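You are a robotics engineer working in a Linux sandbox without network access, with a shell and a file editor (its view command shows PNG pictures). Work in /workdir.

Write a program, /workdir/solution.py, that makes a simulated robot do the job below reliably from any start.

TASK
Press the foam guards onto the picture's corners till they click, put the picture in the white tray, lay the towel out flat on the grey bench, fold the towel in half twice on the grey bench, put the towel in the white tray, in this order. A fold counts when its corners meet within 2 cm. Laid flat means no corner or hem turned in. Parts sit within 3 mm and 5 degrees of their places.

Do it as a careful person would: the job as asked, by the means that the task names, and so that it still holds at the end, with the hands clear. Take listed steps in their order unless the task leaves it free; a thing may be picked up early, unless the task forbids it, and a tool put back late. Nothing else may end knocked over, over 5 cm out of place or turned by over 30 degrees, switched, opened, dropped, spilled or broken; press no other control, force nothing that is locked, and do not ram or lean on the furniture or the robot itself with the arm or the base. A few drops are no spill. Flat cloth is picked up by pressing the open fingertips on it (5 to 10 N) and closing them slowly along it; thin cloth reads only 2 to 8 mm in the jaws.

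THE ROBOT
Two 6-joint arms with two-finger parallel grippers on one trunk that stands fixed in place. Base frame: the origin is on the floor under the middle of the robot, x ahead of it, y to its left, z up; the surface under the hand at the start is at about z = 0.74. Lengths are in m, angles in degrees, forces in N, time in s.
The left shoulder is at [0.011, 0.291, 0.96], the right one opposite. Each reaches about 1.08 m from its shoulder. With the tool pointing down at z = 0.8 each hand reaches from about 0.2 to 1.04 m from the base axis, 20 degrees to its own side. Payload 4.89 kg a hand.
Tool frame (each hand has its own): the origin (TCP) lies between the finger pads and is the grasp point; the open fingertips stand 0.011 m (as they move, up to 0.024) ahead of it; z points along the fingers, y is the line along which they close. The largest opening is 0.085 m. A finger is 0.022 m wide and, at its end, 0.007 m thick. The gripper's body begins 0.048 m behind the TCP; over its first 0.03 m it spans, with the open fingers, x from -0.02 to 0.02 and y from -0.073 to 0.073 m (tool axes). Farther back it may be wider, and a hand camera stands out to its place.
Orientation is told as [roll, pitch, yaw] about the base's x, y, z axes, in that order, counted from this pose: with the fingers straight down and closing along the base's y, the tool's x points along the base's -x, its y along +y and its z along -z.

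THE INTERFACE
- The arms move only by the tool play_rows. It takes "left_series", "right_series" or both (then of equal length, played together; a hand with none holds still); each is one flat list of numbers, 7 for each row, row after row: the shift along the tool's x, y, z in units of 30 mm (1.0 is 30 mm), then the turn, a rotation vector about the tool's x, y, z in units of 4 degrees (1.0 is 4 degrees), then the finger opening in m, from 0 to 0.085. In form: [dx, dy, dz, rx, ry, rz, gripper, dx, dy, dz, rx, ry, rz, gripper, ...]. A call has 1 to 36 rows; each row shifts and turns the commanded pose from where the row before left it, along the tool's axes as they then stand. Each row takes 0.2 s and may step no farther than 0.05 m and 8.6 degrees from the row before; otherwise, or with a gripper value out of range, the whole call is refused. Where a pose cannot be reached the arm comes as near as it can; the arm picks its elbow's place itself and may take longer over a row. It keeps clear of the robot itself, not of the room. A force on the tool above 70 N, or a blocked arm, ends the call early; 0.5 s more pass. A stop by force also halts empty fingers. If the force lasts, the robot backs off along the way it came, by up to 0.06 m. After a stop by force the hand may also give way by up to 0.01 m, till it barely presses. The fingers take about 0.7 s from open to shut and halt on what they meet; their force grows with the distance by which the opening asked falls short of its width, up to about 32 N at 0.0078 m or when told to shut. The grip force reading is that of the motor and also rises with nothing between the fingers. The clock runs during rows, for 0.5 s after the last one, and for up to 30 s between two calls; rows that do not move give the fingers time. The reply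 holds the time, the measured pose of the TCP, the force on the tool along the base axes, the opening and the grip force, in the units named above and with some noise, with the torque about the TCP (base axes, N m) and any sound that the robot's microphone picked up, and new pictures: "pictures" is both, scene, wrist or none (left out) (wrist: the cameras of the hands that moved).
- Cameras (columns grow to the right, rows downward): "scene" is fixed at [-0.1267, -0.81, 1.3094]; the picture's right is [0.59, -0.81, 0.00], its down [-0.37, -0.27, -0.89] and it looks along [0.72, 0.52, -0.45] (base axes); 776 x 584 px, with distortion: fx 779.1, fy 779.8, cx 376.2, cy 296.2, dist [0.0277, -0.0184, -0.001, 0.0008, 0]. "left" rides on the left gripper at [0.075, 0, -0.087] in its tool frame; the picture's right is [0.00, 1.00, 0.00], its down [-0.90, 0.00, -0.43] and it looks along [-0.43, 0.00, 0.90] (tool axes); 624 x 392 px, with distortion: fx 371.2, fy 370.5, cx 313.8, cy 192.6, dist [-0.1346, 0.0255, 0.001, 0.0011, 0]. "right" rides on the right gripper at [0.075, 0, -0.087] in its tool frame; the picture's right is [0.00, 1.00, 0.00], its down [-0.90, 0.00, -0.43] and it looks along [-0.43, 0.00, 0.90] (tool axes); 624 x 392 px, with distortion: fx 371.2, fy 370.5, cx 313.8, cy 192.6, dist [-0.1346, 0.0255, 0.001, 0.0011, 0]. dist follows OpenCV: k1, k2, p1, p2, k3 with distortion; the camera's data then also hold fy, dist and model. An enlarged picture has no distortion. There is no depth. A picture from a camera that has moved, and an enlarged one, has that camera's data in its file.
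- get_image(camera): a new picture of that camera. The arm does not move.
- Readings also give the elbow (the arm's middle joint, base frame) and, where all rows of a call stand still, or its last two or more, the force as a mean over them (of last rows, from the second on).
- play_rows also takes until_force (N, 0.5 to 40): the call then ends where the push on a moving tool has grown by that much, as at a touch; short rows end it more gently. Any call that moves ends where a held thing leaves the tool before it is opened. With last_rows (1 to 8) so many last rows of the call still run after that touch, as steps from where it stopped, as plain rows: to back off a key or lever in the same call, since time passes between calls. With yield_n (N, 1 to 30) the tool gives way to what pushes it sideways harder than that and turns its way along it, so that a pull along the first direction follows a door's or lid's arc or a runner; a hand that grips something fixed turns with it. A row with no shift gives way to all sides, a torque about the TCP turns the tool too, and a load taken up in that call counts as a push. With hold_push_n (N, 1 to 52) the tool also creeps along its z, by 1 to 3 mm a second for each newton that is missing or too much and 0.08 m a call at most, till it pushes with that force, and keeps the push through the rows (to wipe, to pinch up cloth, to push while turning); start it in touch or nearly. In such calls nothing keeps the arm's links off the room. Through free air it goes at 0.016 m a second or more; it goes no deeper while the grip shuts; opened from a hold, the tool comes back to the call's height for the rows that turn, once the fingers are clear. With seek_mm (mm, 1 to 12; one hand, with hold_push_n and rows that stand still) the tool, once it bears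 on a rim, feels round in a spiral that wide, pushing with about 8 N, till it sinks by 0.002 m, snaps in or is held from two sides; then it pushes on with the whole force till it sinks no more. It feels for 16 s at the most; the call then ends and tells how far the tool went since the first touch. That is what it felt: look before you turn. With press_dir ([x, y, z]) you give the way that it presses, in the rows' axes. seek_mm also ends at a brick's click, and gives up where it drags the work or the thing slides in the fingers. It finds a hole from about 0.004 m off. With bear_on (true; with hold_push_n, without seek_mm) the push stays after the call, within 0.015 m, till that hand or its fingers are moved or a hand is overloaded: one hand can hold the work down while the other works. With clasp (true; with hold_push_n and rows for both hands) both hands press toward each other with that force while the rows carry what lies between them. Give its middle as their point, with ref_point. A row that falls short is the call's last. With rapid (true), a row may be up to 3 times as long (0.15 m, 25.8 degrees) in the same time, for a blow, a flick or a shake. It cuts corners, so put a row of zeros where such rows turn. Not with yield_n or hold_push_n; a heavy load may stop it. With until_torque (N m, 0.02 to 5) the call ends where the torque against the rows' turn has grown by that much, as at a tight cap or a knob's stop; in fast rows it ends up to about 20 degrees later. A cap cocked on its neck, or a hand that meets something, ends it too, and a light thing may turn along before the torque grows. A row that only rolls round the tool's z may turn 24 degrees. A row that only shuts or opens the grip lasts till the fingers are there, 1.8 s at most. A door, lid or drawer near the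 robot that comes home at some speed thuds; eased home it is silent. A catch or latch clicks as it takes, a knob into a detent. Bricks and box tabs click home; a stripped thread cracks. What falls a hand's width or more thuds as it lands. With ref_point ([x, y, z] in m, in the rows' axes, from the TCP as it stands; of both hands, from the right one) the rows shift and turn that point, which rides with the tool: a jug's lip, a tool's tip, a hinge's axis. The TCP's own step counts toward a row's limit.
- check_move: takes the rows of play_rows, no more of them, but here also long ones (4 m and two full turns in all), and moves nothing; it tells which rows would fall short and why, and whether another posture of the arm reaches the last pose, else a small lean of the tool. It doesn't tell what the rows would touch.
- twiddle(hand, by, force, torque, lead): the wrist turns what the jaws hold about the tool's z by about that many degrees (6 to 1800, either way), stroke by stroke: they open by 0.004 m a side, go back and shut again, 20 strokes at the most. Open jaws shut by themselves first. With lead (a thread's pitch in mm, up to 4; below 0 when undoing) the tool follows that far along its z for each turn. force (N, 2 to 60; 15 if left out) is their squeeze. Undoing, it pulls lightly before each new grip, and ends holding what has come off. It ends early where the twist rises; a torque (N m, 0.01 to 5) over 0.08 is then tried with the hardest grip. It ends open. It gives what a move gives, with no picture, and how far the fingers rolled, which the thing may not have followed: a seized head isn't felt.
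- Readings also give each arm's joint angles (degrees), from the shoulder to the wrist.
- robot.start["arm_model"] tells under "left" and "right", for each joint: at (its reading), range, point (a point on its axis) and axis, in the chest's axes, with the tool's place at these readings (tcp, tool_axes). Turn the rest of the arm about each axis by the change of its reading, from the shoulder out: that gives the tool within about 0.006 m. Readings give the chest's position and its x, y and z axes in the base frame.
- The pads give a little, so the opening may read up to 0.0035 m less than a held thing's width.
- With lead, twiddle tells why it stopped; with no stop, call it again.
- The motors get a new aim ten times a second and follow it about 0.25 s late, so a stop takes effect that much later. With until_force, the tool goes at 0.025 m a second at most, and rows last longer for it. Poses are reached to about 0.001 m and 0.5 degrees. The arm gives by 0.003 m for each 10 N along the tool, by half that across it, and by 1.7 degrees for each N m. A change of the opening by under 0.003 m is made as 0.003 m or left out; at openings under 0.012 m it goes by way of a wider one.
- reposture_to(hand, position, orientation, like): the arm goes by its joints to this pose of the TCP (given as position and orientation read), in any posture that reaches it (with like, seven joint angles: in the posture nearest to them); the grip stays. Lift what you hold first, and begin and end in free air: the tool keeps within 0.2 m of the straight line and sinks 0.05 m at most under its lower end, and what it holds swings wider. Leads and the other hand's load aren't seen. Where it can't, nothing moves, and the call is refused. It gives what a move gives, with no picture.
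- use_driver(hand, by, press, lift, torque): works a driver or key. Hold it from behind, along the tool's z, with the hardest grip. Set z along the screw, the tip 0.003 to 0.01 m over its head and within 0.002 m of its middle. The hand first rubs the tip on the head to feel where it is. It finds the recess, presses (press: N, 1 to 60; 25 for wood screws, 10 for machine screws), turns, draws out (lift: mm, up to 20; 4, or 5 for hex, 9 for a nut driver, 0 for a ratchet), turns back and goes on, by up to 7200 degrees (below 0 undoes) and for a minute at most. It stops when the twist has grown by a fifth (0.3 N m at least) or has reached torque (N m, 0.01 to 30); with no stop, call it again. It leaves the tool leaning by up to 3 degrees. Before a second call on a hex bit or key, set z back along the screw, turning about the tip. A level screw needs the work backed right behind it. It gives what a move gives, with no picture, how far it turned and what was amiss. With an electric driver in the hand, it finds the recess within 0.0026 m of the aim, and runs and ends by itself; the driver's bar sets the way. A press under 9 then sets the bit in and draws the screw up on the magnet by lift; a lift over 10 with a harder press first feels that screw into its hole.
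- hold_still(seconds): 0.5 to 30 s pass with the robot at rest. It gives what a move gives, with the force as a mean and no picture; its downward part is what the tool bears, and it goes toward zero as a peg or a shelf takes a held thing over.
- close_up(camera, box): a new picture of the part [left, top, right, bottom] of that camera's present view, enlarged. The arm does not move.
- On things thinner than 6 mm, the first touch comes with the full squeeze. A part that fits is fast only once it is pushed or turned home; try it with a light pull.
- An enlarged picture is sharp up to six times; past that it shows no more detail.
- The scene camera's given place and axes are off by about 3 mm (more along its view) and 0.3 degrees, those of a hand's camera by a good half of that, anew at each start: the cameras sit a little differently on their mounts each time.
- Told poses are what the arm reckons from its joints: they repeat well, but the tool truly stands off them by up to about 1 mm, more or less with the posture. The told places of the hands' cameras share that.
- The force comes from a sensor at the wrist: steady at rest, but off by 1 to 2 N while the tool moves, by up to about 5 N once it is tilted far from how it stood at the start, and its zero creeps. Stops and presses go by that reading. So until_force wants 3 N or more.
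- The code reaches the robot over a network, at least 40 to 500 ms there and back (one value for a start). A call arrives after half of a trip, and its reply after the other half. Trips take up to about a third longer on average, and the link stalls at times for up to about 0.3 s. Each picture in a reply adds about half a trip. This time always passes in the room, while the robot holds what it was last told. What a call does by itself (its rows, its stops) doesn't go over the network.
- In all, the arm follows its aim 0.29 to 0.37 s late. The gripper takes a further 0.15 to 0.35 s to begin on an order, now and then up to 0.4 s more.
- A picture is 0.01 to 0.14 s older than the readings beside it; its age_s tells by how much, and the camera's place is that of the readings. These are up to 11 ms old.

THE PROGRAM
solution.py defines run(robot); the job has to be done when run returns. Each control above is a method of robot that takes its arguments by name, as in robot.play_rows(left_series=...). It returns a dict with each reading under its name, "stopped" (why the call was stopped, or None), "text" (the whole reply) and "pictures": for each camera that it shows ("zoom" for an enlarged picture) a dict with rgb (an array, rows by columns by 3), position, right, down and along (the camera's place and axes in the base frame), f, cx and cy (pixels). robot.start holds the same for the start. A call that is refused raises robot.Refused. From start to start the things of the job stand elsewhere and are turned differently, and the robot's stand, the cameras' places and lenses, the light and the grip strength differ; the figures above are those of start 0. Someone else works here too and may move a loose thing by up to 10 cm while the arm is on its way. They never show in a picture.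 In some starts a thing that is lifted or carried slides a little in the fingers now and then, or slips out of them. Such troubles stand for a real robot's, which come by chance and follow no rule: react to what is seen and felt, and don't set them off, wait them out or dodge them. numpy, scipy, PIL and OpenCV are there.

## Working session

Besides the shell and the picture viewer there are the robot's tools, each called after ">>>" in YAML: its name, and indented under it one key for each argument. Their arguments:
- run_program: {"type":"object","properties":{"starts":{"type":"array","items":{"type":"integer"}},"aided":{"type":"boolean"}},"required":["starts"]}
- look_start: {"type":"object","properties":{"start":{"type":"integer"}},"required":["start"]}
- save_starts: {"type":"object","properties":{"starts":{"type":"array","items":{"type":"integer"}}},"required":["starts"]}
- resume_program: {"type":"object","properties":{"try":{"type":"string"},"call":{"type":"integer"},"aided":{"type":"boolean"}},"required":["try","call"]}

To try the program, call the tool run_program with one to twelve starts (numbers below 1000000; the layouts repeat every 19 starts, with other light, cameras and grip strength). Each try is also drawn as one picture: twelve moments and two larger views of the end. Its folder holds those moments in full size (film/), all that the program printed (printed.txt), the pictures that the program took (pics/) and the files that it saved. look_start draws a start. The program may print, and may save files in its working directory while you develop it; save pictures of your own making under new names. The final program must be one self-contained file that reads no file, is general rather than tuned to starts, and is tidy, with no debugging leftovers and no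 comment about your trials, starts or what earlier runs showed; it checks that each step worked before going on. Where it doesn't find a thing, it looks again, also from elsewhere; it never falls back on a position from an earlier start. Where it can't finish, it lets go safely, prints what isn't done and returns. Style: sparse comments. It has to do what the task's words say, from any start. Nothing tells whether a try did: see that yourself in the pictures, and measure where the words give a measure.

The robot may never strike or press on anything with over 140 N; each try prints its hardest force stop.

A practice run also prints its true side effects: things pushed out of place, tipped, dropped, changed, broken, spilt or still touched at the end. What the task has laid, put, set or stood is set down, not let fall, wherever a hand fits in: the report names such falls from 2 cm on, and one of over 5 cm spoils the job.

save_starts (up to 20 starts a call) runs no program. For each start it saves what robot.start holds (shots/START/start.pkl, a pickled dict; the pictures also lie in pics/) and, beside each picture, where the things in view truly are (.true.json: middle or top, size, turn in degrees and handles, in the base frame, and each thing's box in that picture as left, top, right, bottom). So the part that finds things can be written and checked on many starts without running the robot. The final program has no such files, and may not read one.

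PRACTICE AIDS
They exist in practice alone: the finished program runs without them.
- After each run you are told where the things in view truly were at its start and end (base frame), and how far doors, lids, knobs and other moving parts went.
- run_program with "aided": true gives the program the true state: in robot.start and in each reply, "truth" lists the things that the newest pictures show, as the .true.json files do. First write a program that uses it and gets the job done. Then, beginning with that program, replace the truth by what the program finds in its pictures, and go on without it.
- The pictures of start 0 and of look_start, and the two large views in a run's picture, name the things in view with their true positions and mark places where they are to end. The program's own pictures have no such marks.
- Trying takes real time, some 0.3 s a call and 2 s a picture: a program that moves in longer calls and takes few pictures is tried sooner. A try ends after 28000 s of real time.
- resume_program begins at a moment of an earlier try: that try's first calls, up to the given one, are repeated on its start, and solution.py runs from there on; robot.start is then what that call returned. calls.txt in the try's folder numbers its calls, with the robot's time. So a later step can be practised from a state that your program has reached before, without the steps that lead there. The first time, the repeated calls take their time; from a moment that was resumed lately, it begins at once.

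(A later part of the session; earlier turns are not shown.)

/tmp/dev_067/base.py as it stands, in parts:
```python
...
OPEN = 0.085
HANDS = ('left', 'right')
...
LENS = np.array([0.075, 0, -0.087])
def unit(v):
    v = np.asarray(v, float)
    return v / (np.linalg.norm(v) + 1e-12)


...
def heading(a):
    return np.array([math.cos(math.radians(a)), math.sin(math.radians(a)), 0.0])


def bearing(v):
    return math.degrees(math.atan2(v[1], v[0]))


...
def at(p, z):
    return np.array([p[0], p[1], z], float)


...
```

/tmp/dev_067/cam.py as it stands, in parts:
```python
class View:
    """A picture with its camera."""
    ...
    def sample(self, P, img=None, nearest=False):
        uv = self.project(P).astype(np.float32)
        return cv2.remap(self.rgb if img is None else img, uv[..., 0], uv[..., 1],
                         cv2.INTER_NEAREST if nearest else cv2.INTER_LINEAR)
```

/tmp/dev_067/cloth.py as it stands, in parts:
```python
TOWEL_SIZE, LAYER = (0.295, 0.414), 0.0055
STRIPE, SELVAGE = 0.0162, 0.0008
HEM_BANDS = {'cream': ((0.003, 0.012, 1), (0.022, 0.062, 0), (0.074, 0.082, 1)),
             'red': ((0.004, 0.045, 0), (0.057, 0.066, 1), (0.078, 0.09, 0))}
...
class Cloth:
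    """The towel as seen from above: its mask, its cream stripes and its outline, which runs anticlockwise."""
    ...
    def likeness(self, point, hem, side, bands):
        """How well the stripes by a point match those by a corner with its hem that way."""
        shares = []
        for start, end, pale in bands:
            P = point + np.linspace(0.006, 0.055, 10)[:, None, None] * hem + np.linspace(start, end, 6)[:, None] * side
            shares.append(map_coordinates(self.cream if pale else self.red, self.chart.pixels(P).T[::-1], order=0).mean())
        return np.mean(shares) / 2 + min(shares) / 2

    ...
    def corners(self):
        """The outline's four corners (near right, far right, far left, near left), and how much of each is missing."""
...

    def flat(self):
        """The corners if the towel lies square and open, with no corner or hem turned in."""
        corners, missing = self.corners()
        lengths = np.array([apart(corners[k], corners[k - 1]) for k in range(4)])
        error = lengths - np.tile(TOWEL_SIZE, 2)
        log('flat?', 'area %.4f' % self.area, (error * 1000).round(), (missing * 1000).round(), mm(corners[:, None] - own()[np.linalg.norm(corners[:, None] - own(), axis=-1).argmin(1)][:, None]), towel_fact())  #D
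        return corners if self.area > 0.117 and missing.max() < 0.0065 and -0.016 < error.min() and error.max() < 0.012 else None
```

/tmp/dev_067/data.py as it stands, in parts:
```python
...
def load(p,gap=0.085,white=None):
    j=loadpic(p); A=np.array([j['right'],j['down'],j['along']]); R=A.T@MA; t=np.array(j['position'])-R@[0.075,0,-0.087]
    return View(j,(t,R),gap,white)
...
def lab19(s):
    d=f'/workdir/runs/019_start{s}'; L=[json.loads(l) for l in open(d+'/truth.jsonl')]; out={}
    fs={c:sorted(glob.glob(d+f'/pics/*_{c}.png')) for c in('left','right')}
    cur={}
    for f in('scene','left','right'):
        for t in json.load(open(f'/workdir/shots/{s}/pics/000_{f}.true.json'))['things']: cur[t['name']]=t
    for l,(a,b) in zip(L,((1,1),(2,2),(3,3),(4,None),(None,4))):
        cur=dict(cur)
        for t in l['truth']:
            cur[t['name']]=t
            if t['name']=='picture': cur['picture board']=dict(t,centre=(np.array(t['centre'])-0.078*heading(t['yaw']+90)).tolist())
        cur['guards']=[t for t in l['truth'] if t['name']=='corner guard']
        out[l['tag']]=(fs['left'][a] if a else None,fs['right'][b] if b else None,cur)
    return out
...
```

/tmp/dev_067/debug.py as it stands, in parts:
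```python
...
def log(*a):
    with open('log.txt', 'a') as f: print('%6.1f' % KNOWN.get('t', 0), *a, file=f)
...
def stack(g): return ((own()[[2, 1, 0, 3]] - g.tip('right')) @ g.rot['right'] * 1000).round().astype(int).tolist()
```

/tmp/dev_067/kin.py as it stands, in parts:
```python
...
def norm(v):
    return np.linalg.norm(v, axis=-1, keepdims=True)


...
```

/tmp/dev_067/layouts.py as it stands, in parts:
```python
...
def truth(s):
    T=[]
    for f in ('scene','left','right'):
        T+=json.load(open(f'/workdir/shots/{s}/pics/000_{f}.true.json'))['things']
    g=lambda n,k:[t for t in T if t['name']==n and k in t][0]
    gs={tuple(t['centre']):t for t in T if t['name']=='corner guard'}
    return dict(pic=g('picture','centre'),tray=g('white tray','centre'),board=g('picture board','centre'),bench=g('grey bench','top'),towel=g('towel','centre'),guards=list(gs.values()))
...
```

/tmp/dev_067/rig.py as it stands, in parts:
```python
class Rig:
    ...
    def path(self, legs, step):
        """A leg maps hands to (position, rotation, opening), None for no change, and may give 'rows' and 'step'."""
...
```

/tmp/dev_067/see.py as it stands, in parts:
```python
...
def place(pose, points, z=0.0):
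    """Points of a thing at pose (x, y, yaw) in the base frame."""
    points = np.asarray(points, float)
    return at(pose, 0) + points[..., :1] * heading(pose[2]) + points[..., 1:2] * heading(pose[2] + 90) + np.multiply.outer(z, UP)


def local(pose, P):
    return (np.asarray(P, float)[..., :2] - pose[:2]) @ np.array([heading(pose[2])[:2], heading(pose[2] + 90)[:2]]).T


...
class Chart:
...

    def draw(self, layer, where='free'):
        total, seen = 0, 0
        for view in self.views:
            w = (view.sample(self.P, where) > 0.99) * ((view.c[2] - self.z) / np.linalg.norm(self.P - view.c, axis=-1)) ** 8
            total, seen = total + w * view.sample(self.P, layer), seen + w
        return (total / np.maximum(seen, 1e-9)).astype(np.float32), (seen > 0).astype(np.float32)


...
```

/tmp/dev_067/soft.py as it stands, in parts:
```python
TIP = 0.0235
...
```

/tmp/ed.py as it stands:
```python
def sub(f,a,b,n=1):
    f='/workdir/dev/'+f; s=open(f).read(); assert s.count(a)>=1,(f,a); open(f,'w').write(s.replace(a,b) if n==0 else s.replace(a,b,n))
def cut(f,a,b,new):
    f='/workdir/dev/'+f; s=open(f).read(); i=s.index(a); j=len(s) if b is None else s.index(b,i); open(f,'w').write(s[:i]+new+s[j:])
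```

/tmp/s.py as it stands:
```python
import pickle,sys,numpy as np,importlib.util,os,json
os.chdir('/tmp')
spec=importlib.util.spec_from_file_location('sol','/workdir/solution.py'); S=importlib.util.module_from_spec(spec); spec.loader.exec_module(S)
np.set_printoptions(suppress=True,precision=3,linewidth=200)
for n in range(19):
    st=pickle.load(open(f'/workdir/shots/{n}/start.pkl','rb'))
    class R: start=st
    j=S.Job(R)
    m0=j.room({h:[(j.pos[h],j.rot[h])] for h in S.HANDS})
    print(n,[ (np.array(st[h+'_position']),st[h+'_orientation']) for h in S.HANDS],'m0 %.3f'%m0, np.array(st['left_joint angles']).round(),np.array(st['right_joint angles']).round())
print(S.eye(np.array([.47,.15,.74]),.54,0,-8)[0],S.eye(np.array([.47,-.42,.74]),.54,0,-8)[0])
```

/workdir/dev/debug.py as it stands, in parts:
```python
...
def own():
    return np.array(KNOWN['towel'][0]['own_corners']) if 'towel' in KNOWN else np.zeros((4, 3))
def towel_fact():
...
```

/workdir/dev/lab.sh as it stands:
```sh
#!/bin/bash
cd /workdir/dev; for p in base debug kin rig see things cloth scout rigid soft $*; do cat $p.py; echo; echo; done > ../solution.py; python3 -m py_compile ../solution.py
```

View /workdir/pics/m.png

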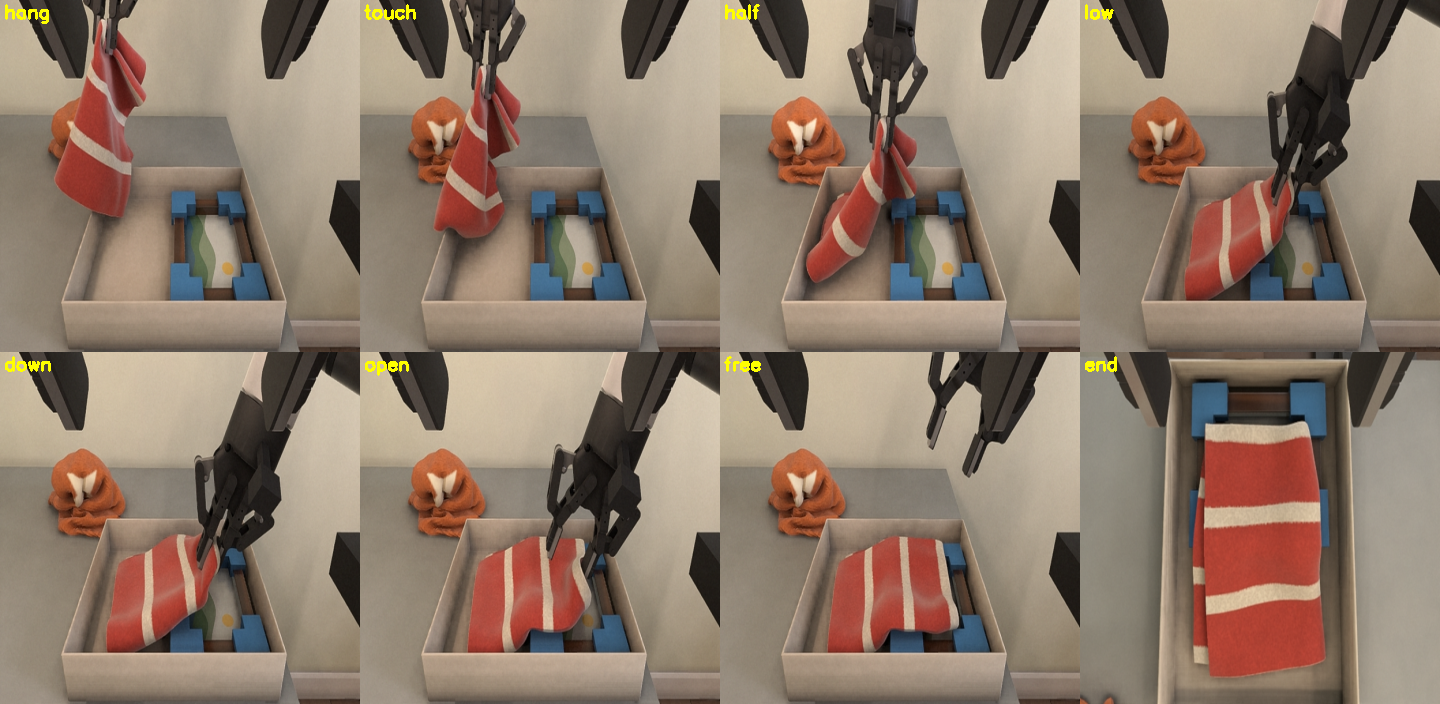

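```bash
cd /workdir; ls runs/067_start21/pics | tail -30 | tr '\n' ' '; python3 - <<'P'
import json;print({k:v for k,v in json.load(open(sorted(__import__('glob').glob('/workdir/runs/067_start21/pics/*right.json'))[-1])).items() if k not in('dist',)})
P
grep -E "held|FOLD" runs/067_start21/log.txt | cut -c1-150; grep -n "" runs/067_start21/calls.txt | sed -n '128,140p'
```

```text
170_right.json 170_right.png 176_left.json 176_left.png 176_right.json 176_right.png 178_left.json 178_left.png 178_right.json 178_right.png 179_right.json 179_right.png 180_right.json 180_right.png 187_left.json 187_left.png 191_left.json 191_left.png 191_right.json 191_right.png 192_left.json 192_left.png 197_left.json 197_left.png 199_left.json 199_left.png 199_right.json 199_right.png 199_scene.json 199_scene.png {'position': [0.2858, -0.5815, 1.1363], 'right': [0.0011, 1.0, -0.0006], 'down': [0.9027, -0.0008, 0.4302], 'along': [0.4302, -0.001, -0.9027], 'f': 371.2, 'cx': 313.8, 'cy': 192.6, 'fy': 370.5, 'model': 'radial', 'age_s': 0.103}
  64.8   ! 16 the left tool went since the first touch: [-0.0023, 0.0001, -0.009] | stopped in row 3 (left hand): it sank and bears again, or is held 
  96.3   ! 30 the left tool went since the first touch: [0.0005, 0.0005, -0.0097] | stopped in row 3 (left hand): it sank and bears again, or is held 
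 133.3   ! 44 the left tool went since the first touch: [-0.001, -0.0023, -0.0095] | stopped in row 3 (left hand): it sank and bears again, or is held
 181.0   ! 59 the left tool went since the first touch: [0.0028, -0.0013, -0.0096] | stopped in row 3 (left hand): it sank and bears again, or is held
 350.7   ! 109 stopped in row 1 (right hand): the held thing left the tool; the commanded pose is now the measured one
 436.4 held [0.0065, 0.0047] [[[-1, -19, 0], [25, 248, 10]]]
 446.4 FOLD1 [2, -10] [3, 12] STILL [[0, 0], [0, 0], [0, 0], [0, 0]] seen [[-4, 1], [196, -13], [202, 0], [-1, 9]] open 0.50 top 0.774
 465.7 held [0.0068, 0.0047] [[[-26, 16, 4], [-24, 28, -14], [-23, 2, 12]]]
 473.4 FOLD2 SPREAD 22 REL [[-1, -8, 4], [-2, -15, 12], [-5, -21, 25]] seen [[-23, -135], [190, -147], [197, -1], [4, 10]] c2 [-1, 7] open 0.26 top 0.
128:128 424.8 s play_rows
129:129 429.4 s play_rows
130:130 435.4 s play_rows
131:131 436.4 s play_rows
132:132 439.0 s play_rows
133:133 440.9 s play_rows
134:134 446.4 s play_rows
135:135 454.3 s play_rows
136:136 455.8 s play_rows
137:137 460.2 s play_rows
138:138 464.7 s play_rows
139:139 465.7 s play_rows
140:140 469.3 s play_rows
```

```bash
cd /workdir; cat > /tmp/hp.py <<'P'
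import sys,glob,cv2,json,numpy as np,os
def held(d):
    out=[]
    for f in sorted(glob.glob(d+'/pics/*_right.json')):
        g=f.replace('right','left')
        if os.path.exists(g):
            a,b=json.load(open(f))['position'],json.load(open(g))['position']
            if a[2]<0.9 and b[2]<0.9: out.append(f[:-10])
    return out
if __name__=='__main__':
    rows=[]
    for s in sys.argv[2:]:
        H=held('/workdir/runs/%s_start%s'%(sys.argv[1],s)); 
        rows.append(np.hstack([cv2.resize(cv2.imread(p+h+'.png'),(390,245),interpolation=cv2.INTER_AREA) for p in H[-2:] for h in('left','right')]))
    cv2.imwrite('/workdir/pics/m.png',np.vstack(rows))
P
python3 /tmp/hp.py 067 21 19 24 35
```

```text
(no output)
```

View /workdir/pics/m.png

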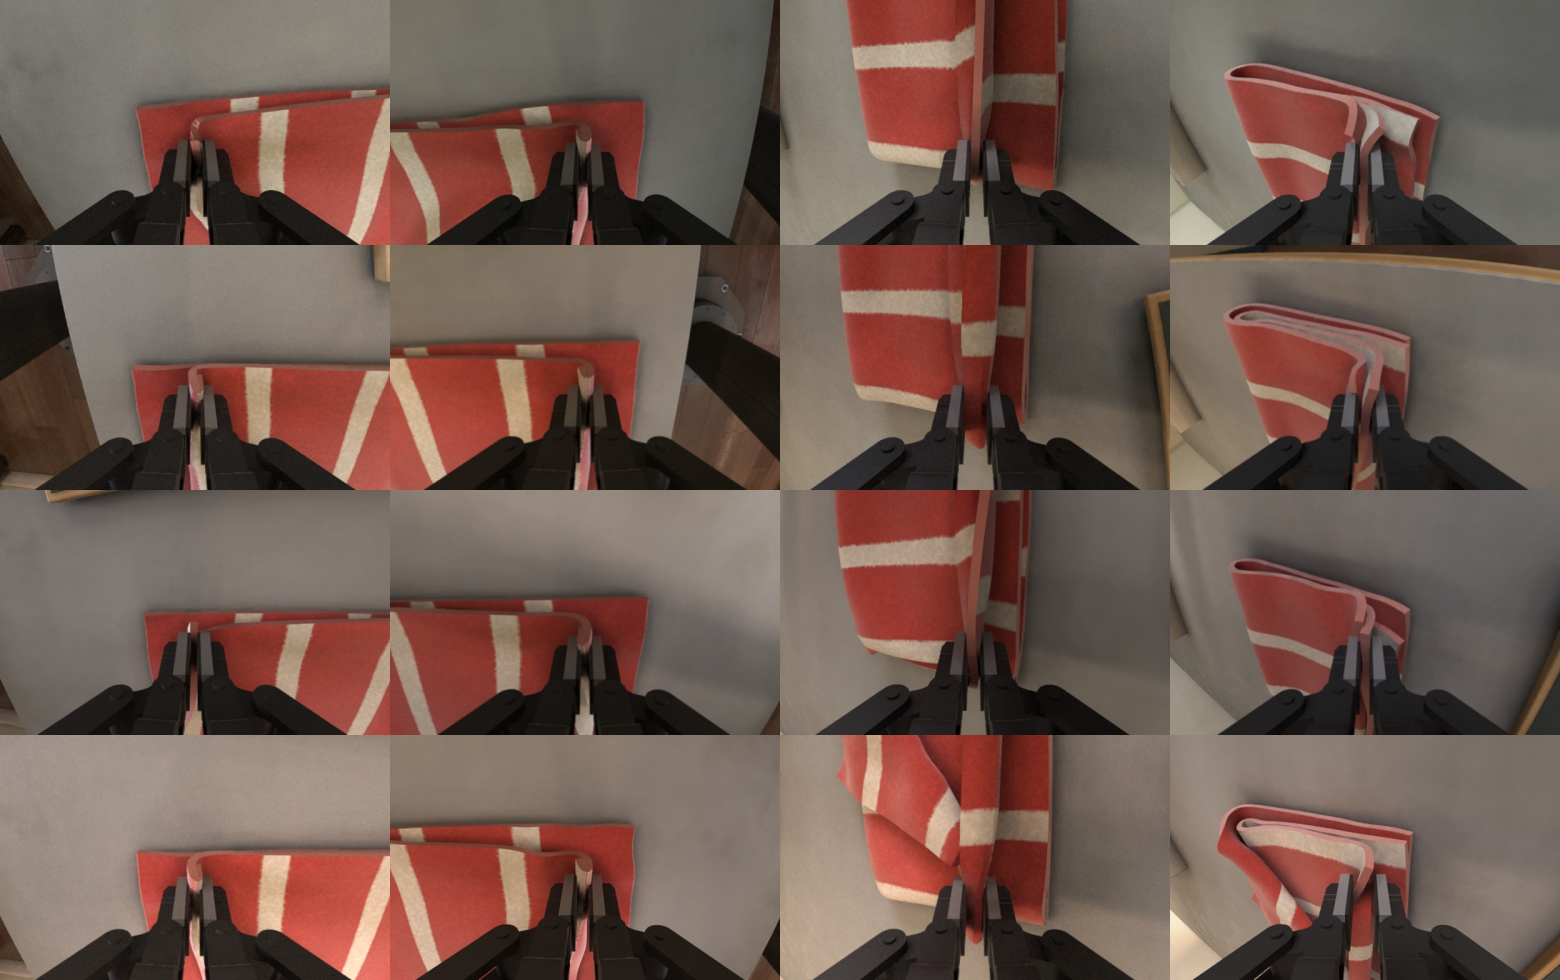

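```bash
cd /workdir; cat dev/data.py | head -40; cat > /tmp/an.py <<'P'
import sys,glob,json,os,re
os.chdir('/tmp')
src=''.join(open('/workdir/dev/%s.py'%p).read()+'\n\n' for p in 'base debug kin rig see things cloth scout rigid soft'.split())
exec(src)
sys.path.insert(0,'/tmp'); from hp import held
def load(stem,h,gap=OPEN,white=None,mount=np.zeros(6)):
    pic=json.load(open(stem+h+'.json')); pic['rgb']=cv2.imread(stem+h+'.png')[...,::-1]
    A=np.array([pic['right'],pic['down'],pic['along']]); M=np.array([[0,1,0],[-0.9027,0,-0.4302],[-0.4302,0,0.9027]])
    R=A.T@M; p=np.array(pic['position'])-R@LENS
    pic.setdefault('dist',None)
    return View(pic,(p,R),gap,white,mount),p,R
def whites(d):
    return {h:load(sorted(glob.glob(d+'/pics/*_%s.json'%h))[1][:-len(h)-5],h)[0].white for h in HANDS}
def mounts(d):
    M={h:np.zeros(6) for h in HANDS}
    for l in open(d+'/log.txt'):
        if ' mount ' in l: M[l.split()[2]]+=np.array(l[l.index('[')+1:l.index(']')].split(),float)/1000
    return M
def states(d):
    L=open(d+'/log.txt').read().split('\n'); T=[json.loads(l) for l in open(d+'/truth.jsonl')]
    def tow(t):
        r=[x for e in T if e['t']<=t+0.06 for x in e['truth'] if x['name']=='towel']
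        return np.array(r[-1]['own_corners'])
    S={}
    for l in L:
        w=l.split()
        if len(w)<2: continue
        if w[1]=='flat?':
            F=tow(float(w[0])); c=F.mean(0); ids=[int(np.argmax((F-c)[:,:2]@v)) for v in ((-1,1),(1,1),(1,-1),(-1,-1))]; S['flat']=F[ids]; S['yaw']=bearing(F[ids[1]]-F[ids[0]])
        if w[1] in('FOLD1','FOLD2','BOXED'): S[w[1]]=tow(float(w[0]))[ids]
        if w[1]=='BOXED': S['byaw']=float(w[2])
    return S
P
cat > /tmp/a1.py <<'P'
exec(open('/tmp/an.py').read())
rows=[]
for d in sorted(glob.glob('/workdir/runs/06[07]_start*')):
    S=states(d)
    if 'FOLD2' not in S: continue
    W,M=whites(d),mounts(d); stem=held(d)[-1]; pose=at(S['FOLD2'][0],S['yaw']); out=[]
    for h,x0,x1 in (('right',0.012,0.04),('left',0.15,0.185)):
        v,p,R=load(stem,h,0.008,W[h],M[h])
        xs=np.linspace(x0,x1,8); ys=np.arange(-0.19,-0.1,0.0005)
        P=place(pose,np.stack(np.meshgrid(xs,ys,indexing='ij'),-1),0.755)
        r=v.sample(P,'red')>0.5; e=[ys[k.argmax()] for k in r if k.any()]
        out+=[np.percentile(e,30)*1000 if e else np.nan,*(local(pose,p+TIP*R[:,2])*1000)]
    D=local(pose,S['FOLD2'][1:])*1000; R1=(local(pose,S['FOLD1'][2])-local(pose,S['FOLD1'][3]))*1000
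    print(d[-10:],np.round(out),D[1:].round().ravel(),R1.round()); rows.append([*out,*D[1:].ravel(),*R1])
A=np.array(rows); A=A[np.abs(A[:,9])<50]
for name,y in (('L3y+R1y',A[:,7]+A[:,11]),('L4y',A[:,9])):
    for cols in ([],[0],[0,3]):
        J=np.c_[np.ones(len(A)),A[:,cols]]; c=np.linalg.lstsq(J,y,rcond=None)[0]; print(name,cols,c.round(2),np.std(y-J@c).round(1))
P
python3 /tmp/a1.py
```

```text
import json,os,pickle,sys,glob,time
for f in('base','see','things','cloth','kin'): exec(open(f'/workdir/dev/{f}.py').read())
def loadpic(p):
    p=p[:-4] if p.endswith('.png') else p
    j=json.load(open(p+'.json')); j['rgb']=cv2.imread(p+'.png')[...,::-1].copy(); return j
MA=np.array([[0,1,0],[-.9025,0,-.4307],[-.4307,0,.9025]])
def load(p,gap=0.085,white=None):
    j=loadpic(p); A=np.array([j['right'],j['down'],j['along']]); R=A.T@MA; t=np.array(j['position'])-R@[0.075,0,-0.087]
    return View(j,(t,R),gap,white)
def save(n,im): cv2.imwrite('/workdir/pics/'+n,np.ascontiguousarray(im[...,::-1]) if im.ndim==3 else im)
def sheet(ims,n,name='m.png',scale=1):
    ims=[cv2.resize(i,None,fx=scale,fy=scale,interpolation=cv2.INTER_AREA) for i in ims]
    while len(ims)%n: ims.append(ims[0]*0)
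    save(name,np.vstack([np.hstack(ims[i:i+n]) for i in range(0,len(ims),n)]))
def outline(im,v,pose,pts,z,col=(0,255,0)):
    cv2.polylines(im,[np.int32(v.project(place(pose,pts,z))*16)],True,col,1,cv2.LINE_AA,4)
def lab19(s):
    d=f'/workdir/runs/019_start{s}'; L=[json.loads(l) for l in open(d+'/truth.jsonl')]; out={}
    fs={c:sorted(glob.glob(d+f'/pics/*_{c}.png')) for c in('left','right')}
    cur={}
    for f in('scene','left','right'):
        for t in json.load(open(f'/workdir/shots/{s}/pics/000_{f}.true.json'))['things']: cur[t['name']]=t
    for l,(a,b) in zip(L,((1,1),(2,2),(3,3),(4,None),(None,4))):
        cur=dict(cur)
        for t in l['truth']:
            cur[t['name']]=t
            if t['name']=='picture': cur['picture board']=dict(t,centre=(np.array(t['centre'])-0.078*heading(t['yaw']+90)).tolist())
        cur['guards']=[t for t in l['truth'] if t['name']=='corner guard']
        out[l['tag']]=(fs['left'][a] if a else None,fs['right'][b] if b else None,cur)
    return out
S19=[1,3,4,5,6,8,10,11,14,15,16,18]
def err(p,t,per=180):
    if p is None: return 'None'
    c=t.get('centre',t.get('top')); return '(%.1f %.1f %.1f)'%((p[0]-c[0])*1000,(p[1]-c[1])*1000,wrap(p[2]-t['yaw'],per))
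060_start1 [-158.   28.  -20. -141.  182.  -23.] [ 2. -3. -2. -8.] [ 6. 11.]
60_start10 [-165.   35.  -17. -146.  190.  -22.] [ 9.  8.  9. -4.] [-1. 11.]
60_start11 [-161.   30.  -20. -160.  186.  -22.] [ 6. 17.  1.  5.] [6. 2.]
60_start12 [-160.   32.  -17. -128.  189.  -19.] [-7.  2. 17. -8.] [-19.  11.]
60_start13 [-172.   21.  -32. -154.  176.  -38.] [ -3.   1.  -1. -10.] [1. 6.]
60_start14 [-154.   37.  -14. -137.  194.  -20.] [ 9.  8.  9. -4.] [-1. 10.]
60_start15 [-174.   27.  -16. -150.  182.  -19.] [ 2.  5.  0. -9.] [2. 8.]
60_start16 [-161.   35.  -16. -138.  189.  -21.] [-0. 15. 17.  6.] [-11.  12.]
060_start3 [-166.   26.  -16. -141.  180.  -23.] [  3.   2.   8. -10.] [-0.  9.]
060_start5 [-151.   33.  -23. -154.  187.  -28.] [4. 5. 7. 1.] [ 5. 11.]
060_start9 [-165.   36.  -22. -151.  190.  -28.] [ 6. 14. 10.  0.] [-3.  7.]
67_start17 [-166.   30.  -19. -150.  184.  -26.] [ 2. 12. 12.  1.] [-6.  8.]
67_start19 [-156.   34.  -14. -153.  190.  -19.] [ 6. 18. 10.  9.] [-0.  9.]
67_start21 [-175.   27.  -35. -162.  182.  -46.] [ -1. -15.  -4. -21.] [ 2. 12.]
67_start23 [-167.   28.  -28. -164.  182.  -39.] [ -4.  -6.  -1. -19.] [-1. 10.]
67_start24 [-157.   25.  -19. -160.  178.  -23.] [-2.  3. -7. -6.] [ 7. 12.]
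67_start25 [-164.   34.  -19. -138.  190.  -23.] [ 9.  6. 10. -7.] [ 2. 11.]
67_start26 [-162.   34.  -17. -140.  189.  -23.] [10.  6. 12. -8.] [ 3. 10.]
67_start27 [-170.   34.  -22. -157.  190.  -29.] [ 12.  -5.  14. -17.] [2. 9.]
67_start32 [-156.   40.  -11. -138.  194.  -11.] [17. 14. 16. -2.] [ 4. 12.]
67_start35 [-166.   32.  -17. -132.  186.  -23.] [   4.    1.  122. -163.] [-4. 16.]
67_start37 [-158.   30.  -22. -154.  184.  -30.] [ 1. 11.  2.  3.] [0. 6.]
L3y+R1y [] [14.99] 7.7
L3y+R1y [0] [128.69   0.7 ] 6.2
L3y+R1y [0, 3] [140.6    0.62   0.17] 6.0
L4y [] [-5.1] 7.8
L4y [0] [116.93   0.75] 6.1
L4y [0, 3] [115.71   0.76  -0.02] 6.1
```

```bash
cd /workdir; cat > /tmp/a2.py <<'P'
exec(open('/tmp/an.py').read())
for d in sorted(glob.glob('/workdir/runs/06[07]_start*')):
    S=states(d)
    if 'FOLD2' not in S: continue
    L=open(d+'/log.txt').read().split('\n'); fl=[l for l in L if 'flat?' in l][-1]
    est=np.array(eval(fl[fl.index('[[['):fl.index(']]]')+3]))[:,0]
    F=S['flat']; pose=at(F[0],S['yaw']); f=local(pose,F)*1000
    mount=[l.split('rms')[0][13:] for l in L if ' mount ' in l]
    print(d[-10:],'yaw%4.0f'%S['yaw'],'est err NL',est[3],'NR',est[0],'FL',est[2],'FR',est[1],'| shape',f[1:].round().ravel(),'moved F1',((S['FOLD1'][0]-F[0])[:2]*1000).round(),'F2',((S['FOLD2'][0]-F[0])[:2]*1000).round())
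P
python3 /tmp/a2.py
```

```text
060_start1 yaw  -0 est err NL [ 2 -2] NR [1 1] FL [ 0 -1] FR [ 0 -1] | shape [ 415.   -0.  413. -296.    3. -296.] moved F1 [2. 1.] F2 [1. 0.]
60_start10 yaw  -2 est err NL [ 0 -1] NR [3 1] FL [-1 -2] FR [1 1] | shape [ 413.    0.  418. -299.   -0. -297.] moved F1 [-9. -2.] F2 [-9. -1.]
60_start11 yaw  -1 est err NL [2 1] NR [ 5 -1] FL [ 0 -1] FR [-1  2] | shape [ 414.    0.  416. -299.    3. -297.] moved F1 [-3.  0.] F2 [-1.  5.]
60_start12 yaw  -1 est err NL [-1 -3] NR [-1  1] FL [-3 -2] FR [-3  3] | shape [ 411.   -0.  417. -299.    5. -298.] moved F1 [-7. -1.] F2 [-9. -5.]
60_start13 yaw  -5 est err NL [-1 -6] NR [-3  1] FL [-1 -2] FR [0 3] | shape [ 415.   -0.  407. -292.    1. -288.] moved F1 [1. 4.] F2 [4. 8.]
60_start14 yaw  -1 est err NL [1 0] NR [2 1] FL [-3 -2] FR [-3  3] | shape [ 413.   -0.  411. -300.   -2. -298.] moved F1 [-8.  0.] F2 [-12.  -4.]
60_start15 yaw  -1 est err NL [ 1 -2] NR [2 1] FL [1 1] FR [-1  2] | shape [ 416.    0.  415. -297.    2. -297.] moved F1 [0. 0.] F2 [ 1. -2.]
60_start16 yaw  -2 est err NL [0 0] NR [0 3] FL [-5  0] FR [-4  3] | shape [ 411.   -0.  419. -299.    0. -297.] moved F1 [-8. -3.] F2 [-9.  0.]
060_start3 yaw  -0 est err NL [0 0] NR [-2  1] FL [-1 -2] FR [0 2] | shape [ 415.   -0.  411. -298.   -1. -298.] moved F1 [0. 1.] F2 [-1. -1.]
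060_start5 yaw  -1 est err NL [ 3 -2] NR [1 0] FL [0 0] FR [-2 -1] | shape [ 415.   -0.  414. -299.    1. -298.] moved F1 [-2.  0.] F2 [-3.  2.]
060_start9 yaw  -1 est err NL [ 2 -2] NR [1 2] FL [-2 -2] FR [-2  2] | shape [ 415.   -0.  412. -299.    1. -297.] moved F1 [-6.  0.] F2 [-6.  3.]
67_start17 yaw  -3 est err NL [ 1 -3] NR [0 0] FL [-2 -1] FR [-3  1] | shape [ 413.    0.  417. -294.    1. -296.] moved F1 [-5. -1.] F2 [-3. -1.]
67_start19 yaw  -2 est err NL [ 1 -1] NR [1 2] FL [-3  0] FR [-3  4] | shape [ 412.   -0.  418. -299.    1. -297.] moved F1 [-7. -1.] F2 [-8. -4.]
67_start21 yaw  -3 est err NL [ 2 -4] NR [ 0 -2] FL [ 0 -3] FR [-3  2] | shape [ 416.   -0.  394. -297.   -9. -281.] moved F1 [-1.  8.] F2 [ 2. 11.]
67_start23 yaw   2 est err NL [ 4 -1] NR [-1 -3] FL [-3 -3] FR [-3  2] | shape [ 418.    0.  410. -298.   -2. -295.] moved F1 [1. 4.] F2 [1. 9.]
67_start24 yaw   2 est err NL [0 0] NR [2 0] FL [-1 -2] FR [1 1] | shape [ 414.   -0.  409. -299.   -3. -297.] moved F1 [0. 1.] F2 [2. 1.]
67_start25 yaw  -1 est err NL [ 1 -1] NR [2 2] FL [-1 -1] FR [-2  2] | shape [ 414.   -0.  418. -300.    2. -299.] moved F1 [-4. -1.] F2 [-7.  0.]
67_start26 yaw  -0 est err NL [ 0 -2] NR [1 1] FL [-2 -3] FR [-4  1] | shape [ 411.   -0.  417. -300.    1. -298.] moved F1 [-8. -1.] F2 [-9. -3.]
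67_start27 yaw   2 est err NL [ 2 -4] NR [ 0 -1] FL [-1 -3] FR [-2 -1] | shape [ 413.    0.  412. -296.   -2. -298.] moved F1 [-2.  0.] F2 [-6. -1.]
67_start32 yaw  -3 est err NL [ 0 -1] NR [5 1] FL [ 0 -3] FR [-2  2] | shape [ 412.    0.  419. -300.    1. -297.] moved F1 [-11.  -2.] F2 [-13.  -7.]
67_start35 yaw  -0 est err NL [-2 -3] NR [2 3] FL [-1 -2] FR [-5  1] | shape [ 413.    0.  414. -298.   -2. -290.] moved F1 [-5.  0.] F2 [-8. -3.]
67_start37 yaw   1 est err NL [2 0] NR [3 0] FL [ 0 -1] FR [-1  1] | shape [ 408.   -0.  408. -298.  -10. -295.] moved F1 [-3. -2.] F2 [-2.  2.]
```

```bash
cd /workdir; cat > /tmp/a3.py <<'P'
exec(open('/tmp/an.py').read())
rows=[]
for d in sorted(glob.glob('/workdir/runs/06[07]_start*')):
    S=states(d)
    if 'FOLD2' not in S: continue
    L=open(d+'/log.txt').read().split('\n'); hl=[l for l in L if l.split()[1:2]==['held']]; sc=[l for l in L if l.split()[1:2]==['scoop']]
    T=[json.loads(l) for l in open(d+'/truth.jsonl')]; t=float(hl[-1].split()[0])
    C=np.array([x for e in T if e['t']<=t+0.06 for x in e['truth'] if x['name']=='towel'][-1]['own_corners'])
    F=np.array([x for e in T if e['t']<=t+12 for x in e['truth'] if x['name']=='towel'][-1]['own_corners'])
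    ids=[int(np.argmin(np.linalg.norm(F-c,axis=1))) for c in S['FOLD2']]; C=C[ids]
    v,p,R=load(held(d)[-1],'right',0.008); tip=p+TIP*R[:,2]; pose=at(S['FOLD2'][0],S['yaw'])
    bite=(local(pose,S['FOLD2'][2:])-local(pose,tip))*1000
    rows.append((bite[1,1],d[-10:],bite.round().ravel(),'tool',((C[2:]-tip)@R*1000).round().ravel(),'gap',hl[-1].split()[2:4],sc[1][13:],'R1',((local(pose,S['FOLD1'][2])-local(pose,S['FOLD1'][3]))*1000).round(), ((S['FOLD1'][3]-S['flat'][3])[:2]*1000).round()))
for r in sorted(rows,key=lambda r:r[0]): print(*r[1:])
P
python3 /tmp/a3.py
```

```text
67_start35 [ -28.   18.   90. -146.] tool [  23.    2.  -17.  -75. -125.   92.] gap ['[0.0089,', '0.0111]'] [(0.0104, 0.7441), (0.0126, 0.7449)] R1 [-4. 16.] [ 2. -4.]
67_start27 [-23.  17. -20.   5.] tool [ 22.   3. -15.  22.  -0.  -8.] gap ['[0.0032,', '0.0035]'] [(0.0065, 0.7442), (0.0065, 0.7448)] R1 [2. 9.] [-1.  0.]
060_start3 [-23.  18. -18.   6.] tool [ 20.  -0. -18.  18.  -1.  -9.] gap ['[0.0046,', '0.0034]'] [(0.0068, 0.7428), (0.0046, 0.7442)] R1 [-0.  9.] [-1.  1.]
60_start15 [-25.  21. -27.   7.] tool [ 20.   2. -19.  23.  -5. -12.] gap ['[0.0092,', '0.0041]'] [(0.0092, 0.7433), (0.008, 0.7445)] R1 [2. 8.] [-1.  1.]
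67_start32 [-22.  25. -24.   9.] tool [ 17.   1. -18.  22.  -3.  -9.] gap ['[0.0075,', '0.004]'] [(0.0085, 0.7446), (0.006, 0.7457)] R1 [ 4. 12.] [ 1. -3.]
60_start12 [-39.  19. -15.   9.] tool [ 30.   2. -23.  13.  -2.  -9.] gap ['[0.0081,', '0.0036]'] [(0.0096, 0.7434), (0.0047, 0.7453)] R1 [-19.  11.] [ 0. -2.]
67_start23 [-32.  22. -28.   9.] tool [ 28.   7. -18.  21.  -3. -12.] gap ['[0.0041,', '0.0041]'] [(0.006, 0.743), (0.0048, 0.7438)] R1 [-1. 10.] [-6.  1.]
67_start26 [-24.  23. -22.   9.] tool [ 19.   0. -18.  19.  -2.  -9.] gap ['[0.0102,', '0.0045]'] [(0.0096, 0.7433), (0.007, 0.7443)] R1 [ 3. 10.] [-2. -1.]
60_start14 [-29.  22. -28.  10.] tool [ 23.   6. -20.  18.  -2. -15.] gap ['[0.0108,', '0.0052]'] [(0.0108, 0.744), (0.0072, 0.7446)] R1 [-1. 10.] [-1. -1.]
060_start1 [-26.  17. -30.  12.] tool [ 21.   1. -17.  20.  -1. -16.] gap ['[0.0088,', '0.0041]'] [(0.0085, 0.7432), (0.0061, 0.7445)] R1 [ 6. 11.] [-1.  1.]
67_start25 [-25.  25. -24.  12.] tool [ 17.   2. -19.  19.   0. -14.] gap ['[0.0084,', '0.004]'] [(0.008, 0.7434), (0.0092, 0.7451)] R1 [ 2. 11.] [ 0. -1.]
67_start24 [-26.  22. -32.  13.] tool [ 22.  -0. -17.  27.  -3. -12.] gap ['[0.0064,', '0.0044]'] [(0.0088, 0.7433), (0.006, 0.7449)] R1 [ 7. 12.] [-5.  1.]
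67_start21 [-28.  20. -31.  14.] tool [ 26.  10. -15.  21.  -6. -14.] gap ['[0.0068,', '0.0047]'] [(0.0068, 0.7439), (0.0075, 0.7438)] R1 [ 2. 12.] [-6. -1.]
60_start10 [-26.  26. -26.  14.] tool [ 21.   3. -19.  15.  -0. -14.] gap ['[0.0099,', '0.004]'] [(0.0104, 0.7436), (0.0061, 0.7455)] R1 [-1. 11.] [ 3. -4.]
67_start17 [-28.  31. -18.  20.] tool [26. -5. -6. 18. -3.  2.] gap ['[0.0076,', '0.006]'] [(0.0084, 0.7441), (0.0076, 0.745)] R1 [-6.  8.] [ 3. -3.]
60_start13 [-24.  32. -22.  21.] tool [ 20.  -0. -25.  11.  -3. -13.] gap ['[0.007,', '0.0067]'] [(0.008, 0.7427), (0.007, 0.7452)] R1 [1. 6.] [-2.  0.]
060_start9 [-30.  36. -26.  22.] tool [ 25.   1. -29.  16.  -5. -13.] gap ['[0.0095,', '0.0064]'] [(0.0092, 0.744), (0.0067, 0.7437)] R1 [-3.  7.] [-2.  0.]
60_start16 [-36.  31. -18.  22.] tool [ 23.   3. -26.  18.  -4.  -5.] gap ['[0.0055,', '0.0092]'] [(0.0075, 0.7466), (0.01, 0.7433)] R1 [-11.  12.] [ 3. -4.]
67_start19 [-28.  32. -25.  23.] tool [ 23.   3. -28.  13.  -6. -14.] gap ['[0.0107,', '0.0067]'] [(0.0104, 0.7442), (0.0075, 0.7441)] R1 [-0.  9.] [-2. -2.]
060_start5 [-29.  28. -26.  24.] tool [ 24.  11. -21.  21.   2. -17.] gap ['[0.0095,', '0.0073]'] [(0.0095, 0.7444), (0.0084, 0.7447)] R1 [ 5. 11.] [-3.  0.]
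67_start37 [-28.  33. -28.  25.] tool [ 25.   2. -28.  20. -16.  -0.] gap ['[0.0088,', '0.0063]'] [(0.0091, 0.7444), (0.0066, 0.7442)] R1 [0. 6.] [-2.  0.]
60_start11 [-24.  37. -29.  25.] tool [ 20.   2. -17.  21. -10.  -7.] gap ['[0.0112,', '0.0056]'] [(0.0108, 0.7437), (0.0076, 0.7449)] R1 [6. 2.] [-2.  1.]
```

```bash
cd /workdir; python3 - <<'P'
exec(open('/tmp/ed.py').read())
sub('cloth.py','''    def flat(self):''','''    def hem(self, corner, along, out):
        return max(HEM_BANDS, key=lambda hem: self.likeness(corner, -out, along, HEM_BANDS[hem]))

    def top_corner(self, corner, along, out, hem, z):
        """The top layer's corner near a corner of the outline, from where its first two stripes end; along runs down the side edge."""
        res, ends, first = 0.0005, [], FIRST_STRIPE[hem]
        for middle in (first, first + STRIPE_PITCH):
            s, t = middle + np.arange(-0.05, 0.05, res), np.arange(-0.07, 0.025, res)
            self.chart.z, P = z, at(corner, z) + s[:, None, None] * along + t[:, None] * out
            red = self.chart.draw('red', P=P)[0]
            pale = cv2.blur(1 - red, (round(0.016 / res), round(STRIPE / res)))[30:-30]
            (i, j), (m, n) = [(30 + pale[:, k].argmax(), k) for k in (20, 70)]
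            if min(pale[i - 30, j], pale[m - 30, n]) < 0.6:
                return None
            rows = m + (np.arange(n, len(t)) - n) * (m - i) / (n - j)
            lines = [map_coordinates(red, [rows + d / res, np.arange(n, len(t))], order=1) > 0.5 for d in (-0.005, -0.002, 0.002, 0.005, -0.013, 0.013)]
            runs = [np.argmax(np.r_[line != (k >= 4), True]) for k, line in enumerate(lines)]
            end = min(sorted(runs[:4])[0], max(runs[4:]), len(rows) - 1)
            ends.append(at(corner, z) + (s[0] + res * rows[end]) * along + (t[n + end] - SELVAGE) * out)
        return ends[0] + first * unit(ends[0] - ends[1])

    def flat(self):''')
sub('cloth.py','self.chart.z, P = z, at(corner, z)','P = at(corner, z)')
sub('cloth.py','STRIPE, SELVAGE = 0.0162, 0.0008','STRIPE, STRIPE_PITCH, SELVAGE = 0.0162, 0.07, 0.0008\nFIRST_STRIPE = {\'cream\': 0.078, \'red\': 0.0615}')
sub('see.py','''    def draw(self, layer, where='free'):
        total, seen = 0, 0
        for view in self.views:
            w = (view.sample(self.P, where) > 0.99) * ((view.c[2] - self.z) / np.linalg.norm(self.P - view.c, axis=-1)) ** 8
            total, seen = total + w * view.sample(self.P, layer), seen + w''','''    def draw(self, layer, where='free', P=None):
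        total, seen, P = 0, 0, self.P if P is None else P
        for view in self.views:
            w = (view.sample(P, where) > 0.99) * ((view.c[2] - self.z) / np.linalg.norm(P - view.c, axis=-1)) ** 8
            total, seen = total + w * view.sample(P, layer), seen + w''')
P
cat > /tmp/a4.py <<'P'
exec(open('/tmp/an.py').read())
E=[]
for d in sorted(glob.glob('/workdir/runs/06[07]_start*')):
    S=states(d)
    if 'FOLD2' not in S: continue
    W,M=whites(d),mounts(d); H=held(d); stems=[f[:-10] for f in sorted(glob.glob(d+'/pics/*_right.json'))]
    s1=stems[stems.index(H[-2])+1]; s2=stems[stems.index(H[-1])+1]; s0=stems[stems.index(H[-2])-1]
    F=S['flat']; c=F.mean(0); along=heading(S['yaw']); left=heading(S['yaw']+90)
    t0=Cloth([load(s0,h,OPEN,W[h],M[h])[0] for h in HANDS],c,0.46,0.745); c0=t0.corners()[0]
    near,far=t0.hem(c0[3],along,left),t0.hem(c0[2],-along,left)
    t1=Cloth([load(s1,h,OPEN,W[h],M[h])[0] for h in HANDS],c,0.46,0.748); c1=t1.corners()[0]
    tl,tr=t1.top_corner(c1[3],along,left,far,0.751),t1.top_corner(c1[0],along,-left,far,0.751)
    t2=Cloth([load(s2,'right',OPEN,W['right'],M['right'])[0]],c,0.46,0.752); c2=t2.corners()[0]
    tt=t2.top_corner(c2[3],along,left,near,0.763)
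    f=lambda p,q: np.full(2,np.nan) if p is None else (local(at(q,S['yaw']),p)*1000).round()
    e=[f(tl,S['FOLD1'][1]),f(tr,S['FOLD1'][2]),f(tt,S['FOLD2'][3]),f(c1[3],S['FOLD1'][0]),f(c1[0],S['FOLD1'][3]),f(c2[3],S['FOLD2'][0])]
    print(d[-10:],near,far,*e); E.append(np.ravel(e))
print(np.nanmedian(E,0).round(1),np.nanstd(E,0).round(1))
P
python3 /tmp/a4.py
```

```text
060_start1 red red [-2.  1.] [-4. -0.] [14. -8.] [-2. -3.] [5. 1.] [-4. -5.]
60_start10 red cream [-5.  4.] [-0.  2.] [-5.  0.] [7. 2.] [-0.  0.] [5. 7.]
60_start11 red cream [-0.  5.] [-3.  1.] [-0. -4.] [5. 2.] [9. 2.] [ 2. 18.]
60_start12 red cream [-5.  2.] [-6. 33.] [-1. -9.] [-6. -2.] [-19.  14.] [-9.  1.]
60_start13 red cream [-6. -1.] [-5.  3.] [-4. -3.] [-7. -8.] [-3. -0.] [-4.  0.]
60_start14 cream cream [-5.  1.] [-6.  1.] [-19.   9.] [-2.  2.] [-1.  2.] [7. 7.]
60_start15 red cream [-4.  4.] [-2.  0.] [-2.  8.] [0. 0.] [ 5. -1.] [-2.  5.]
60_start16 red cream [-3.  2.] [ -5. -11.] [-0. 13.] [-3.  2.] [-4.  4.] [-1. 17.]
060_start3 red cream [-3.  2.] [-3.  0.] [-1. -5.] [-3.  3.] [-3.  1.] [5. 4.]
060_start5 cream red [-0.  1.] [-8. -1.] [-4. -4.] [ 4. -0.] [ 3. -0.] [3. 2.]
060_start9 red cream [-3.  1.] [-4.  0.] [-5. -3.] [-1.  2.] [-2.  2.] [ 3. 11.]
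67_start17 red cream [-4. -1.] [-9. -9.] [-3.  9.] [-2. -2.] [ 2. -1.] [-0.  6.]
67_start19 red cream [-5.  2.] [-6.  0.] [-1.  1.] [1. 0.] [-2.  0.] [ 8. 17.]
67_start21 red cream [-5. -0.] [-3. -4.] [-6. -3.] [ 2. -3.] [ 2. -2.] [ 6. -5.]
67_start23 red cream [-9.  1.] [-6. -4.] [-5. -5.] [ 5. -3.] [ 1. -0.] [-2. -3.]
67_start24 red cream [-8. -2.] [-5.  1.] [-1. -0.] [ 4. -3.] [3. 0.] [-5.  1.]
67_start25 red cream [-2.  2.] [-5. -1.] [ -5. -10.] [2. 1.] [ 0. -0.] [8. 6.]
67_start26 cream cream [-2.  2.] [-8.  1.] [-19. -11.] [ 3. -2.] [0. 1.] [11.  5.]
67_start27 red cream [-4. -1.] [-5. -1.] [-2. -6.] [19. -3.] [11. -1.] [ 3. -4.]
67_start32 red cream [-1.  3.] [-4.  1.] [ -0. -12.] [12.  5.] [ 5. -0.] [2. 7.]
67_start35 red cream [-4.  1.] [-5. -2.] [nan nan] [-0. -4.] [6. 2.] [4. 2.]
67_start37 red cream [-1.  3.] [-3. -1.] [ 1. -1.] [5. 5.] [0. 0.] [ 1. 10.]
[-4.   1.5 -5.   0.  -2.  -3.   1.5  0.   0.5  0.   2.5  5. ] [2.3 1.7 2.  7.8 6.5 6.8 5.7 3.1 5.8 3.1 4.8 6.6]
```

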